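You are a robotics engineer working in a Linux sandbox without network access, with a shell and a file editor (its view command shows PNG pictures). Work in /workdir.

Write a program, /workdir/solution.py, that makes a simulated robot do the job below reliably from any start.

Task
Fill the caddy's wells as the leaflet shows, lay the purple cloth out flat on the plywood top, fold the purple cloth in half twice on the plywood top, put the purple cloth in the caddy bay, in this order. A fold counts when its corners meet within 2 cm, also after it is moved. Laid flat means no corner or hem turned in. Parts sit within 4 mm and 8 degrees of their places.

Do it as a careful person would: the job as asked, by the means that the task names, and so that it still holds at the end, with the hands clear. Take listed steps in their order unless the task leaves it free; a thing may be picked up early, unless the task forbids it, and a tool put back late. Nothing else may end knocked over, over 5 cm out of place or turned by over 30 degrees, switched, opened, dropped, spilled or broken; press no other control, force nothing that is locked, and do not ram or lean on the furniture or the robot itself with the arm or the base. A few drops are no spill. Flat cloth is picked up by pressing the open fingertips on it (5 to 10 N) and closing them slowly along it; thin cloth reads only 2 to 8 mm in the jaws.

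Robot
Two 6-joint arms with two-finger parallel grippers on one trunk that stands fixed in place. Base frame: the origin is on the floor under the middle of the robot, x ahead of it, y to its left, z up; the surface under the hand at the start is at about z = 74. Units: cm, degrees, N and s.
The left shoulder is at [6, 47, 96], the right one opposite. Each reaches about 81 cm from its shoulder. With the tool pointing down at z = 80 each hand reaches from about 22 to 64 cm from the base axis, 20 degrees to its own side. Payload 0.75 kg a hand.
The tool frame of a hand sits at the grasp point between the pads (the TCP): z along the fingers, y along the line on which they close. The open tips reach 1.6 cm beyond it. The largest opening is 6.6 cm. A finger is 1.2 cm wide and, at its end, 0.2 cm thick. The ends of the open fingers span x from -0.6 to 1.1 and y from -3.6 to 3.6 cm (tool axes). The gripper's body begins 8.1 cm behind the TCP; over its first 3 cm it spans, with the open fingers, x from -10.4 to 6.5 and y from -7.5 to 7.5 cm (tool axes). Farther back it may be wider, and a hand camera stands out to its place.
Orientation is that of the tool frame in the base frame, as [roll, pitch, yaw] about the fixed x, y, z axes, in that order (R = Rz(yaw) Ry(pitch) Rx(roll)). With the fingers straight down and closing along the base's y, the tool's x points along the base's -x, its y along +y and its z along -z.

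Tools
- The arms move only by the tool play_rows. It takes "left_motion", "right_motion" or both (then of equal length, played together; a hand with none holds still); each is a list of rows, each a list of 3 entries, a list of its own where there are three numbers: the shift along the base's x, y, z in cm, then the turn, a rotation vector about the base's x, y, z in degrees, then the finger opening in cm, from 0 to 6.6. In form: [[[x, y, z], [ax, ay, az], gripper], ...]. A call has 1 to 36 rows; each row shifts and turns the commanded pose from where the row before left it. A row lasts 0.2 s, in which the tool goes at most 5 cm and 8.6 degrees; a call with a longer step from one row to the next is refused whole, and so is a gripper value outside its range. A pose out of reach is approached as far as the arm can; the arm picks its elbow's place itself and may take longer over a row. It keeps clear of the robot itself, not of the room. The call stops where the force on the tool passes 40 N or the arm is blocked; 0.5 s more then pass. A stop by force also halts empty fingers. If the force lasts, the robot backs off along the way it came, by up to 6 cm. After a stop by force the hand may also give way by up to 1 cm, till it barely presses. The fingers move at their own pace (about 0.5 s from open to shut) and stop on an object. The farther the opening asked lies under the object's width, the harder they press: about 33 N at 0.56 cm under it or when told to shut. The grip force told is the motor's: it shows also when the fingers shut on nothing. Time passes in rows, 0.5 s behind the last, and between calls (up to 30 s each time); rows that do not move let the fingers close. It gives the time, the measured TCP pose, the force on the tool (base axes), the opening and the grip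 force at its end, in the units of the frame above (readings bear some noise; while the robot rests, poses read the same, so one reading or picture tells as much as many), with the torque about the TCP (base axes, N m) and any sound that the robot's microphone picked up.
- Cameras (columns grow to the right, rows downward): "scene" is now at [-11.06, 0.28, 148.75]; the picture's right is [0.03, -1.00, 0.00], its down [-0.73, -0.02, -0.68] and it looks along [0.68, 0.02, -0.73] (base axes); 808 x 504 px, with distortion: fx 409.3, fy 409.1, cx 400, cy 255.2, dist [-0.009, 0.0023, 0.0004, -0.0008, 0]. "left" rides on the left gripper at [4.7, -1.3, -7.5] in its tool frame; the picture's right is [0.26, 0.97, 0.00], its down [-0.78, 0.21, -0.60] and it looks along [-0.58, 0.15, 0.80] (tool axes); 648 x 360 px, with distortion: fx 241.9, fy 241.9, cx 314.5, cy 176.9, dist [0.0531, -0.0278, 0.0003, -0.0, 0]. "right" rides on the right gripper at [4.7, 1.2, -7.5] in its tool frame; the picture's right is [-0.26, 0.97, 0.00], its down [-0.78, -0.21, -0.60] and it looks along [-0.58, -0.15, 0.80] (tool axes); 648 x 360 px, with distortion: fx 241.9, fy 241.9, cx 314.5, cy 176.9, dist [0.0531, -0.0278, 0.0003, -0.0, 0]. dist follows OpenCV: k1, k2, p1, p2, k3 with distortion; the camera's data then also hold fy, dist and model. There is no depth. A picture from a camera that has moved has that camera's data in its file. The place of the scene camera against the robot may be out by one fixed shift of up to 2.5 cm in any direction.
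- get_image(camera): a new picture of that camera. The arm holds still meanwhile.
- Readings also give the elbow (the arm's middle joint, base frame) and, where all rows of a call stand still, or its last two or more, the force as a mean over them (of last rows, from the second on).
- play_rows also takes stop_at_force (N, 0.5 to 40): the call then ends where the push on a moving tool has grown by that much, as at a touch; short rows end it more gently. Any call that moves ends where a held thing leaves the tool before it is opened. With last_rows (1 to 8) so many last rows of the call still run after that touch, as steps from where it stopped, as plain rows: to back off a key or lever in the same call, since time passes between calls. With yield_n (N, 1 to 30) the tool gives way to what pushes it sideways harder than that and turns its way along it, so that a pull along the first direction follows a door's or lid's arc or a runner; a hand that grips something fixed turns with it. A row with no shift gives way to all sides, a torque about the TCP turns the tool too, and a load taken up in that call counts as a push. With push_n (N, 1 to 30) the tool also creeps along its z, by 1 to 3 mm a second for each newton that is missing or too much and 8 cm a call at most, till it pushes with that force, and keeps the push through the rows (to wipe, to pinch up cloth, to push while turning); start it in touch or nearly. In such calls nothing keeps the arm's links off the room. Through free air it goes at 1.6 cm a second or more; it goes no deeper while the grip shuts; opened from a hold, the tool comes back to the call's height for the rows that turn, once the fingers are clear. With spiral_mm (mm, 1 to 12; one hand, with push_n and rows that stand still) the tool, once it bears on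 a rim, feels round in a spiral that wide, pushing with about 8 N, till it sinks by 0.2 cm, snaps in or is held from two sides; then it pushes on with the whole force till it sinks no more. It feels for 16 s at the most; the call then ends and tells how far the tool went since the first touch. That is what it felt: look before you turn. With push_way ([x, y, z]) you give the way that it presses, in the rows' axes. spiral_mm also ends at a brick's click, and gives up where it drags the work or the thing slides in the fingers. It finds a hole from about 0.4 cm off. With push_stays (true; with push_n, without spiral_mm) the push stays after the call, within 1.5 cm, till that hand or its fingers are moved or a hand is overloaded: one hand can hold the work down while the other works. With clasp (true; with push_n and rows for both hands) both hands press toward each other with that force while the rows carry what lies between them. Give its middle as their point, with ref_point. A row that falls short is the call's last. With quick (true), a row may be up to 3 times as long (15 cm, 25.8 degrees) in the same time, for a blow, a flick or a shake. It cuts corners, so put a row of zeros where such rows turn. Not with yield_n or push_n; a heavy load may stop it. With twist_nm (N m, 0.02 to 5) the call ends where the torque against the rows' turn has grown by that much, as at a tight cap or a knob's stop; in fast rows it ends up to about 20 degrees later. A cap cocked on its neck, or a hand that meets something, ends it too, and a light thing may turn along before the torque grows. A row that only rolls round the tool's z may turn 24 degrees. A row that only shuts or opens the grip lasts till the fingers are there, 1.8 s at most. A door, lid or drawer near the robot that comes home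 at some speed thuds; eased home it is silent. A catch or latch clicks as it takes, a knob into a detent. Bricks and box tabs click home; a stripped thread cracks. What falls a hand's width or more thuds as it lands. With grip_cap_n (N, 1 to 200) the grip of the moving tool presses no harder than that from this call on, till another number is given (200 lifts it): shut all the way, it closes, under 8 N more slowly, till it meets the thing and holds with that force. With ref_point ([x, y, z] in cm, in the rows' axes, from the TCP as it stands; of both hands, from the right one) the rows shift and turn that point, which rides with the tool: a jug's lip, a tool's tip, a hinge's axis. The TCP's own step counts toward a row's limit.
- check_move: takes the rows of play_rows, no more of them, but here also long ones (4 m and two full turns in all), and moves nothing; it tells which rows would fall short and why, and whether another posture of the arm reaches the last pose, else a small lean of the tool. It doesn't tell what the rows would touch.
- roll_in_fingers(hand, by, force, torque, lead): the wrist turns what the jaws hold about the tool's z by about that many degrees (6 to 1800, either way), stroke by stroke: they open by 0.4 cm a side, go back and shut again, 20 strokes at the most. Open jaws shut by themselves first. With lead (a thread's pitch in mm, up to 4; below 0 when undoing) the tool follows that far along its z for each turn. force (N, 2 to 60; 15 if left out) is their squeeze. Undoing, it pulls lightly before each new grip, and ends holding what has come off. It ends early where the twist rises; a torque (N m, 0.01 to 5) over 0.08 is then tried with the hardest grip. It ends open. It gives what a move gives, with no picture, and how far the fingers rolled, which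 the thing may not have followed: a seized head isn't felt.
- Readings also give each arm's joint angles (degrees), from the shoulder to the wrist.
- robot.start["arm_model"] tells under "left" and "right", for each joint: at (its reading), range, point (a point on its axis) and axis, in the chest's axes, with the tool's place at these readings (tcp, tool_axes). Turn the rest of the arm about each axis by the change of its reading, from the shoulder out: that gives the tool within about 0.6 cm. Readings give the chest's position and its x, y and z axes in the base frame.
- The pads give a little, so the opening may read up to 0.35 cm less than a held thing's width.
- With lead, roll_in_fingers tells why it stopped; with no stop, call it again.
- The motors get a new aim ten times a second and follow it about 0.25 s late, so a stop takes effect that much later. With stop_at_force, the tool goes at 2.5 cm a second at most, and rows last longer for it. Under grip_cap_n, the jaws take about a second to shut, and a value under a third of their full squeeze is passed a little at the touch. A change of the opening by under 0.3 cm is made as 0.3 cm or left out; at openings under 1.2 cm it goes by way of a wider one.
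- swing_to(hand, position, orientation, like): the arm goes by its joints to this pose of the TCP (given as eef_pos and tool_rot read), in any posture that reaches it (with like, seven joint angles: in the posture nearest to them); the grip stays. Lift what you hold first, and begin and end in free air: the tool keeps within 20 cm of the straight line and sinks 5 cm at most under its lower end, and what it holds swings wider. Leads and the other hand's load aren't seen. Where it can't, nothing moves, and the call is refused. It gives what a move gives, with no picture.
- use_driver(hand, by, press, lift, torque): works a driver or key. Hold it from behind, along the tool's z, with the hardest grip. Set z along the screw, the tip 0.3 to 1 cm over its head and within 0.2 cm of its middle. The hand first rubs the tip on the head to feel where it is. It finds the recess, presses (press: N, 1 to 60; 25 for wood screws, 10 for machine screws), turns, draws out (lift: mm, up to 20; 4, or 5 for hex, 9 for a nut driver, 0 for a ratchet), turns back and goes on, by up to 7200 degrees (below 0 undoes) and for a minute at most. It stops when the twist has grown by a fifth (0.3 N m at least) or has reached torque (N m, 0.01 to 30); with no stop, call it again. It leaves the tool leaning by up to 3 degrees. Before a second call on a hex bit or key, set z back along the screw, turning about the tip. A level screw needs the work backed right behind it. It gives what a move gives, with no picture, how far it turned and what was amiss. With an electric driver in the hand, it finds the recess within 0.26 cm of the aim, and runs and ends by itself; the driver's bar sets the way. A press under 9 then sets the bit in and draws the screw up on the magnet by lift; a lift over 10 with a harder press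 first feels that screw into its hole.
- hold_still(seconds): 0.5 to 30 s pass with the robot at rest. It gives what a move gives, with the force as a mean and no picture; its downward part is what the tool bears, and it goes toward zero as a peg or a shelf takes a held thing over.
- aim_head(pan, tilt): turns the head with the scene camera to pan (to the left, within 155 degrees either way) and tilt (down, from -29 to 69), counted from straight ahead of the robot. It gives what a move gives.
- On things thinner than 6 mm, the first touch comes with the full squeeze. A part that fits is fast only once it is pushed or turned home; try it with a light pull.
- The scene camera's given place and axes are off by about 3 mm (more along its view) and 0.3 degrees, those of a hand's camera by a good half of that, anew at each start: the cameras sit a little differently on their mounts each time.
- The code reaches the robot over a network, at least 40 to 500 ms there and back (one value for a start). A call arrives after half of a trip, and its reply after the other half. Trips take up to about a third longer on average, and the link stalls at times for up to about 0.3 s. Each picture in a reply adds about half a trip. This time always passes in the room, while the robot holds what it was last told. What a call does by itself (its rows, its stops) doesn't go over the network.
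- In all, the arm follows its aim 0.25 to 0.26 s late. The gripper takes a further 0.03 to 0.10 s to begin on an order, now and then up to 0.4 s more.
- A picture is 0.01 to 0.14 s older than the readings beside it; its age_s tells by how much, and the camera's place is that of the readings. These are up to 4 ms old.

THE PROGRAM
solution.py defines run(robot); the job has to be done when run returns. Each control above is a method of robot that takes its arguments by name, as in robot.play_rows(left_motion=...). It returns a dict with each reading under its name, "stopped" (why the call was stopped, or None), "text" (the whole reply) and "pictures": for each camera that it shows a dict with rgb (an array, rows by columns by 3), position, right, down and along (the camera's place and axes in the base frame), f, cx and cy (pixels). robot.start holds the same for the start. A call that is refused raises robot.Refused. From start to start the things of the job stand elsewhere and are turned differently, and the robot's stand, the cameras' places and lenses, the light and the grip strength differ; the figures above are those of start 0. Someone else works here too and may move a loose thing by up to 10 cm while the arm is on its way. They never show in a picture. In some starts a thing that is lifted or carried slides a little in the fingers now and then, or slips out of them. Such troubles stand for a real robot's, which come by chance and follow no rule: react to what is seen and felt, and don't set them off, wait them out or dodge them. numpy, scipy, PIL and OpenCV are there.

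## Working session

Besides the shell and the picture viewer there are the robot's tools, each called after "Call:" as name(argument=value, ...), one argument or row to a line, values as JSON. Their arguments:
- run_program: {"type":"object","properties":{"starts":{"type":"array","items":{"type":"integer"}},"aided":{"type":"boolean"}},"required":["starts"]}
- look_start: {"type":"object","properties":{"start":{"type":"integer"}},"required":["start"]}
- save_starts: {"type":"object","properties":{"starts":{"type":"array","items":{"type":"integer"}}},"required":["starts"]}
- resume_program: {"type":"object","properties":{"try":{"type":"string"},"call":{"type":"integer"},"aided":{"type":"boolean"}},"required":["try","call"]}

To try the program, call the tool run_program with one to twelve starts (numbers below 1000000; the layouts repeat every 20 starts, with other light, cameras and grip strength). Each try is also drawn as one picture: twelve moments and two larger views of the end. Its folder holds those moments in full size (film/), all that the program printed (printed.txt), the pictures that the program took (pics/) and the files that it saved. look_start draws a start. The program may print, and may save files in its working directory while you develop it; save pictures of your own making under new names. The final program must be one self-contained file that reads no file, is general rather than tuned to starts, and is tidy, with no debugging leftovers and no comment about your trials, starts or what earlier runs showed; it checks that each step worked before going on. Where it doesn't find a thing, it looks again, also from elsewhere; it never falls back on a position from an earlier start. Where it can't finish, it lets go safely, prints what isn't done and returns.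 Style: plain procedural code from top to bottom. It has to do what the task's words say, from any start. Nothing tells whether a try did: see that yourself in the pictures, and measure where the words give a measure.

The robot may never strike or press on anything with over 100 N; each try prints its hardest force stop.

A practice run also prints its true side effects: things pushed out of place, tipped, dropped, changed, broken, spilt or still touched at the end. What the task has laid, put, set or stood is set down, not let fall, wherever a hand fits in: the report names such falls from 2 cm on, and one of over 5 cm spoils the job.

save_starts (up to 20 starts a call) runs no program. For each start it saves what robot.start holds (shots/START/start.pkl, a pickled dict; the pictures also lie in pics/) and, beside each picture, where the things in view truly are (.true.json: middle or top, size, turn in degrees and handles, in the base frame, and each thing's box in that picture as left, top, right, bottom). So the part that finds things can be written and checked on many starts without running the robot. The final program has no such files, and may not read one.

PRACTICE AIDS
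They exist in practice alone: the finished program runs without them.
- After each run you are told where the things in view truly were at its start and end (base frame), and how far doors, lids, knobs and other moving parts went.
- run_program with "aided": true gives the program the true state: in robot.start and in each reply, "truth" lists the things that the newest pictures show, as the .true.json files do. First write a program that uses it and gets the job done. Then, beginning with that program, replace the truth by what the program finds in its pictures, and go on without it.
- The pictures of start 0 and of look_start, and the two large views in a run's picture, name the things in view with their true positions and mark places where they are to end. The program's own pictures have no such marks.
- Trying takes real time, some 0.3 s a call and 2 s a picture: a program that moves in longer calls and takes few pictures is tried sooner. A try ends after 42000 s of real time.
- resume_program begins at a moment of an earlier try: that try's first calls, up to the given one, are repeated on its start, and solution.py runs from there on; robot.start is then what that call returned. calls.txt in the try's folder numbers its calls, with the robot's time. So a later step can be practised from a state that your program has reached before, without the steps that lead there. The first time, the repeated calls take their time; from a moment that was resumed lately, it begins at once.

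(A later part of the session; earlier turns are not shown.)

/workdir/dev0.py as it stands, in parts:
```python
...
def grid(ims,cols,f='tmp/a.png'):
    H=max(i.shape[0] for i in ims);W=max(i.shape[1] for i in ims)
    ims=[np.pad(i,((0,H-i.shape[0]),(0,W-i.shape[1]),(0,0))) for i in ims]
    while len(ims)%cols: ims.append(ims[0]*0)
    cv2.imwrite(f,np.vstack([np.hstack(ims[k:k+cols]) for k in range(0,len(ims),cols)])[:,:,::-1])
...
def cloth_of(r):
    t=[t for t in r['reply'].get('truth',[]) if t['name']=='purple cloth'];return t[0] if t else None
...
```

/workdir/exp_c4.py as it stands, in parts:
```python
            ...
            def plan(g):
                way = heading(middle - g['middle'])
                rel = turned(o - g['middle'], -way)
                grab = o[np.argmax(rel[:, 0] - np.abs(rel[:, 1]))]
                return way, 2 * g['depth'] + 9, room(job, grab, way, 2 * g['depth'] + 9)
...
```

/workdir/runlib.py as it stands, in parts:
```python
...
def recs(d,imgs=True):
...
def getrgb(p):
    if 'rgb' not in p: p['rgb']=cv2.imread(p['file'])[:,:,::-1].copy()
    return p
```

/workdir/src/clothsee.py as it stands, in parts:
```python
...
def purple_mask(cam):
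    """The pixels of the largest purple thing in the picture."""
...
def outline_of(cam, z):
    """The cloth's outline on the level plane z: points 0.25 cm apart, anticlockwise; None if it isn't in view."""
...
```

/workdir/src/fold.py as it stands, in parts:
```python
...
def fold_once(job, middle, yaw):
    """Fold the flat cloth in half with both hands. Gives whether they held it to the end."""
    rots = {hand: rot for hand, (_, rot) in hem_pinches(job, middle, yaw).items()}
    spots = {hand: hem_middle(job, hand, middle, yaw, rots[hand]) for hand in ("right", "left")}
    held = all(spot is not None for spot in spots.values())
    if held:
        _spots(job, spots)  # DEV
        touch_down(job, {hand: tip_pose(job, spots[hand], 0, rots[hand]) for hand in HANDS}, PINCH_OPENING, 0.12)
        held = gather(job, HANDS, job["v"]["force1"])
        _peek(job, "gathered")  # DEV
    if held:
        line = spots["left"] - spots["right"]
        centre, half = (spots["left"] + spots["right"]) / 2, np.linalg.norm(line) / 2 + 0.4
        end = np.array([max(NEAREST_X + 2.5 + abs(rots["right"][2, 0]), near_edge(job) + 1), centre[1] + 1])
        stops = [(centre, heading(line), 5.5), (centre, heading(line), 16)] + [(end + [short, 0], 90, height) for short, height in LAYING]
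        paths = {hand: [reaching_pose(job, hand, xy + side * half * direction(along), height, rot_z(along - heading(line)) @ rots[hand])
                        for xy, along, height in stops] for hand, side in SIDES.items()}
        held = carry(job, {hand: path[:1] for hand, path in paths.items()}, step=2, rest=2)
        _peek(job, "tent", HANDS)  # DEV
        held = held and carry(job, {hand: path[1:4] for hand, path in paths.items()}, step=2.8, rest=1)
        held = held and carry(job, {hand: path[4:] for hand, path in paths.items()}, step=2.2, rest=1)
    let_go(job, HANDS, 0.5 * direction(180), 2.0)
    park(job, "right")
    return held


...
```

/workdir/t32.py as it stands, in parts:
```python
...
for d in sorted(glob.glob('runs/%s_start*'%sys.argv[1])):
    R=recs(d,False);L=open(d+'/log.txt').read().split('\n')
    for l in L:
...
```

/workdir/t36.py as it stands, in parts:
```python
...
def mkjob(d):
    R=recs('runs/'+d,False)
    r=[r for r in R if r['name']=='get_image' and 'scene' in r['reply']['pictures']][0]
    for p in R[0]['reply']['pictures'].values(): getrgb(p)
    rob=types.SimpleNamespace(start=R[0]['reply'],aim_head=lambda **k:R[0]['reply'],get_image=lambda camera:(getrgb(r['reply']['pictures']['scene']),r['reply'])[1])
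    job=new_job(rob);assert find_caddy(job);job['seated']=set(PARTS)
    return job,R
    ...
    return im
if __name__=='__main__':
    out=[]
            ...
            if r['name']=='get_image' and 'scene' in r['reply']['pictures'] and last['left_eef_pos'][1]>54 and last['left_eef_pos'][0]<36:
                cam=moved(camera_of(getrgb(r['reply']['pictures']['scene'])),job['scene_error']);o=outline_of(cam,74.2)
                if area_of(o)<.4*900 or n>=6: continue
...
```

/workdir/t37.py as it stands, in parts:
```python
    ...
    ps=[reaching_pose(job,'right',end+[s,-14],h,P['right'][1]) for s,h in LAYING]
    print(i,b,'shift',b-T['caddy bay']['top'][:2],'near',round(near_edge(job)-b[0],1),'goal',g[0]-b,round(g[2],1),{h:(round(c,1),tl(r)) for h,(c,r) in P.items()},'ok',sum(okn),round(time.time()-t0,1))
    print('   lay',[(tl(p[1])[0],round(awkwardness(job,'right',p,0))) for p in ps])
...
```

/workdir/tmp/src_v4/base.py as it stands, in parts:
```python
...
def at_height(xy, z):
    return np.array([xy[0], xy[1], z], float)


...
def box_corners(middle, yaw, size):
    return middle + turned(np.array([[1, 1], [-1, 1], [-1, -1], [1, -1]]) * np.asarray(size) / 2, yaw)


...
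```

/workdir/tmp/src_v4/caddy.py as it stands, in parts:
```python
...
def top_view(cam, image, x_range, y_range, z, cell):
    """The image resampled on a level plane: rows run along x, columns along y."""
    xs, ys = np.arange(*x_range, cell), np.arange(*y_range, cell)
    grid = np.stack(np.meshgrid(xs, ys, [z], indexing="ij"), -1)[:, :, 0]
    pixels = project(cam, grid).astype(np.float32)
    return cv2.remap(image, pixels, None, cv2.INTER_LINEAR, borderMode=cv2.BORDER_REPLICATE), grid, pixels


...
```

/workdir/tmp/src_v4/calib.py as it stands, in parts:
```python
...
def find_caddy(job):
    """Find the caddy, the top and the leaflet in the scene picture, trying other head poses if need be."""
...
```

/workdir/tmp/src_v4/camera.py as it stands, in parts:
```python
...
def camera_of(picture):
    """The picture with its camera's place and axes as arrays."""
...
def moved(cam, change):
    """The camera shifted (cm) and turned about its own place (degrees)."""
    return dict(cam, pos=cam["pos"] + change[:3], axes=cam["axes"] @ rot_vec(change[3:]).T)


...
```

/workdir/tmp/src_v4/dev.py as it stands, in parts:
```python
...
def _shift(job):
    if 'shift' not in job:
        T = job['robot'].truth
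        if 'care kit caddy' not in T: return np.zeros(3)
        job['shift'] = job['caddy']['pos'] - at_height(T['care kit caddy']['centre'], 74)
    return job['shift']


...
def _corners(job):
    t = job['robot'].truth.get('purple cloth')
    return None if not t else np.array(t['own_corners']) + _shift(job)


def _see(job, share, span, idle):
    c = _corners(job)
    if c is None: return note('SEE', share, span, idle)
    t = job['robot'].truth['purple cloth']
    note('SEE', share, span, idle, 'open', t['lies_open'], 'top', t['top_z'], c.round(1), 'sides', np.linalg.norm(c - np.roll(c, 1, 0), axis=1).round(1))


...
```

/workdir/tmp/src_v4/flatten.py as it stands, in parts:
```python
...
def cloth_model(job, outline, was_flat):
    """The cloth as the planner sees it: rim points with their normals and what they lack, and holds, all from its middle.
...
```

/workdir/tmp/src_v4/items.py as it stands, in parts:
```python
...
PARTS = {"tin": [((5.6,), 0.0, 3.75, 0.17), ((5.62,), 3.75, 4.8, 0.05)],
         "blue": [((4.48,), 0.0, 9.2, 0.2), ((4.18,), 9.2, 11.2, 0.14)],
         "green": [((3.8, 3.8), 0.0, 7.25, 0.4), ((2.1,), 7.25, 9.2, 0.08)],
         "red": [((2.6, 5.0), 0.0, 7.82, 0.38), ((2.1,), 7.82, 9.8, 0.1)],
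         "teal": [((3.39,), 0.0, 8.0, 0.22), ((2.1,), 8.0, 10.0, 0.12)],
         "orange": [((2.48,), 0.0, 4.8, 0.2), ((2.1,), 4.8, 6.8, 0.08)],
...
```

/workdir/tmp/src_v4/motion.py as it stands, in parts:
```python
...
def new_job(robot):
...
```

```bash
cd /workdir && cat > kv.py <<'E'
# kv.py cols size RUNDIR[:a-b]... : every look of lay_flat with the move that followed and true corners
from t36 import *
import re,ast
def looks(d):
    job,R=mkjob2(d);L=open('runs/'+d+'/log.txt').read().split('\n');out=[]
    sh=None
    for k,l in enumerate(L):
        m=re.match(r'\[(\d+) (\d+) \d+\] (SEE|FOLD1|FOLD2|BAY)',l)
        if not m: continue
        i=int(m[1]);r=R[i];plan=None;tip=None
        for l2 in L[k+1:]:
            if ' SEE ' in l2: break
            if ' plan ' in l2: plan=eval(l2[l2.index('[['):])
            if ' gathered ' in l2 and tip is None: tip=eval(l2[l2.index('[('):])[0][0]
        out.append((i,r,plan,tip))
    return job,R,out
def mkjob2(d):
    R=recs('runs/'+d,False)
    r=[r for r in R if r['name']=='get_image' and 'scene' in r['reply']['pictures']][0]
    for p in R[0]['reply']['pictures'].values(): getrgb(p)
    rob=types.SimpleNamespace(start=R[0]['reply'],aim_head=lambda **k:R[0]['reply'],get_image=lambda camera:(getrgb(r['reply']['pictures']['scene']),r['reply'])[1])
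    job=new_job(rob);assert find_caddy(job);job['seated']=set(PARTS)
    T={t['name']:t for x in R[:6] for t in x['reply'].get('truth',[])}
    job['shift']=job['caddy']['pos']-at_height(T['care kit caddy']['centre'],74) if 'care kit caddy' in T else job['caddy']['pos']-at_height(np.add(T['caddy bay']['top'][:2],[6.4,0]),74) if 'caddy bay' in T else np.zeros(3)
    return job,R
def ktile(job,r,plan,tip,label,size,half=23):
    cam=moved(camera_of(getrgb(r['reply']['pictures']['scene'])),job['scene_error']);o=outline_of(cam,74.2)
    c=(o.max(0)+o.min(0))/2;cell=2*half/size
    im=top_view(cam,cam['rgb'],(c[0]-half,c[0]+half-cell/2),(c[1]-half,c[1]+half-cell/2),74.3,cell)[0][::-1,::-1].copy()
    m=purple_mask(cam)>0;g=np.percentile(cam['rgb'][m].mean(1),90)
    im=np.clip(im*(150/g),0,255).astype(np.uint8)
    px=lambda p:(int(round(size-1-(p[1]-c[1]+half)/cell)),int(round(size-1-(p[0]-c[0]+half)/cell)));pc=lambda z:px((z.real,z.imag))
    t=cloth_of(r)
    if t:
        for j,p in enumerate(np.array(t['own_corners'])+job['shift']): cv2.putText(im,'ABCD'[j],tuple(np.add(px(p),(-3,4)).tolist()),0,.35,(0,200,0) if p[2]<74.35 else (255,0,0),1)
    if plan:
        cl=cloth_model(job,o,False);cv2.polylines(im,[np.array([px(p) for p in box_corners(*cl['square'],(30,30))])],True,(0,160,160),1)
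        e=plan[0];cv2.circle(im,pc(e[0]),3,(255,0,0),1);cv2.line(im,pc(e[0]),pc(e[1]),(255,0,0),1)
    if tip: cv2.circle(im,px(tip),4,(255,255,0),1)
    cv2.putText(im,'%s %.2f'%(label,t['lies_open'] if t else 0),(3,12),0,.42,(0,0,0),1)
    return im
if __name__=='__main__':
    cols,size=int(sys.argv[1]),int(sys.argv[2]);out=[]
    for a in sys.argv[3:]:
        d,*s=a.split(':');job,R,L=looks(d)
        if s: x,y=s[0].split('-');L=L[int(x):int(y)]
        out+=[ktile(job,r,p,t,'%s/%d'%(d.split('start')[1],i),size) for i,r,p,t in L]
    grid(out,cols)
E
python3 kv.py 8 230 025_start0 025_start2
```

```text
(no output)
```

View /workdir/tmp/a.png

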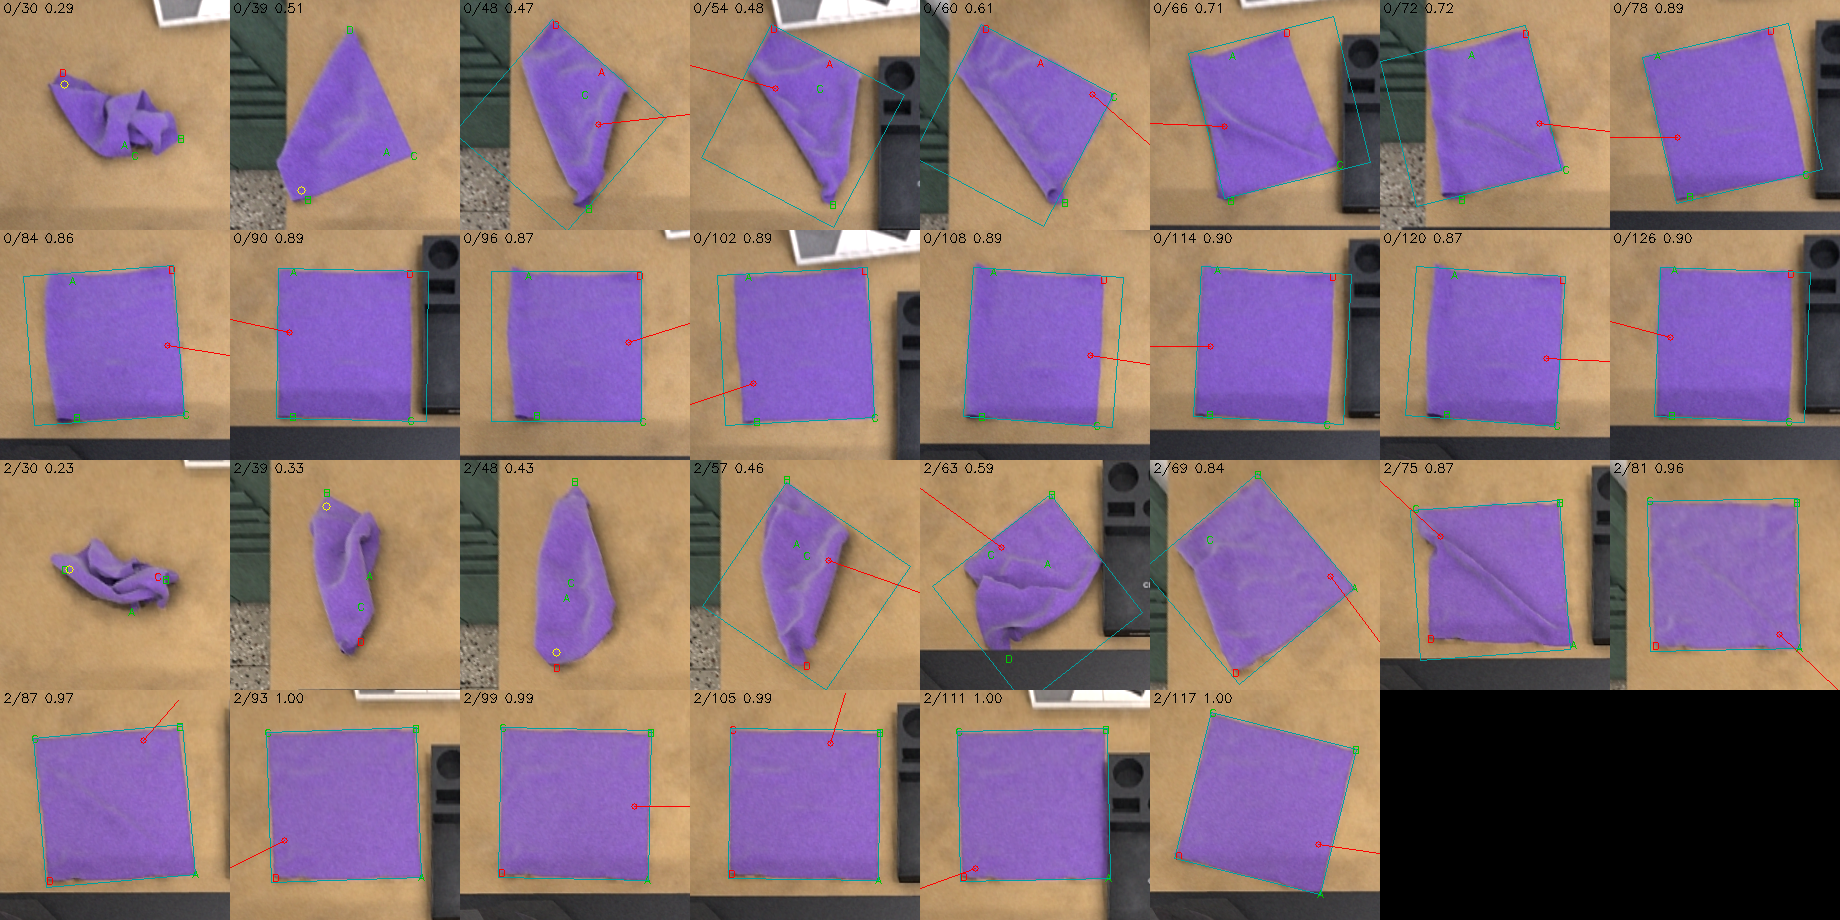

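```bash
cd /workdir && python3 kv.py 9 205 025_start3 025_start15 025_start8
```

```text
(no output)
```

View /workdir/tmp/a.png

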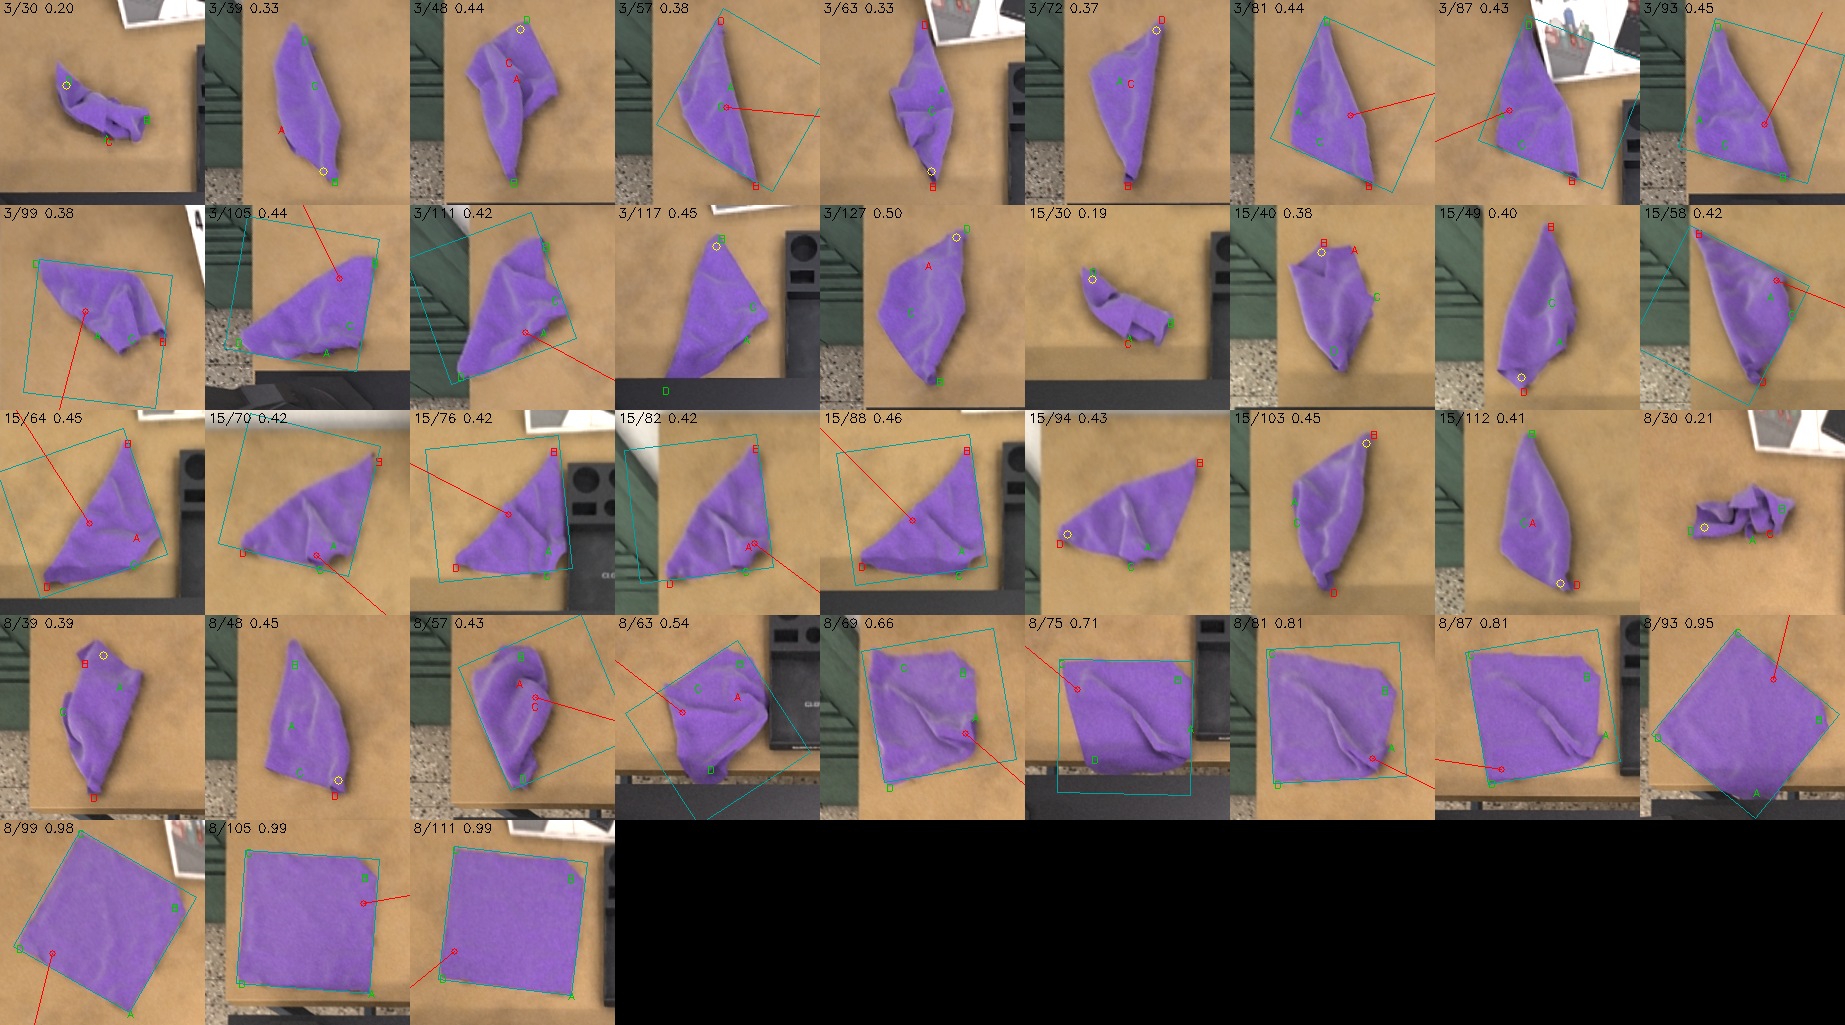

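```bash
cd /workdir && python3 kv.py 10 190 025_start10 025_start12 025_start17 && cp tmp/a.png tmp/b.png && python3 kv.py 10 190 025_start1 025_start4 025_start6 025_start16
```

```text
(no output)
```

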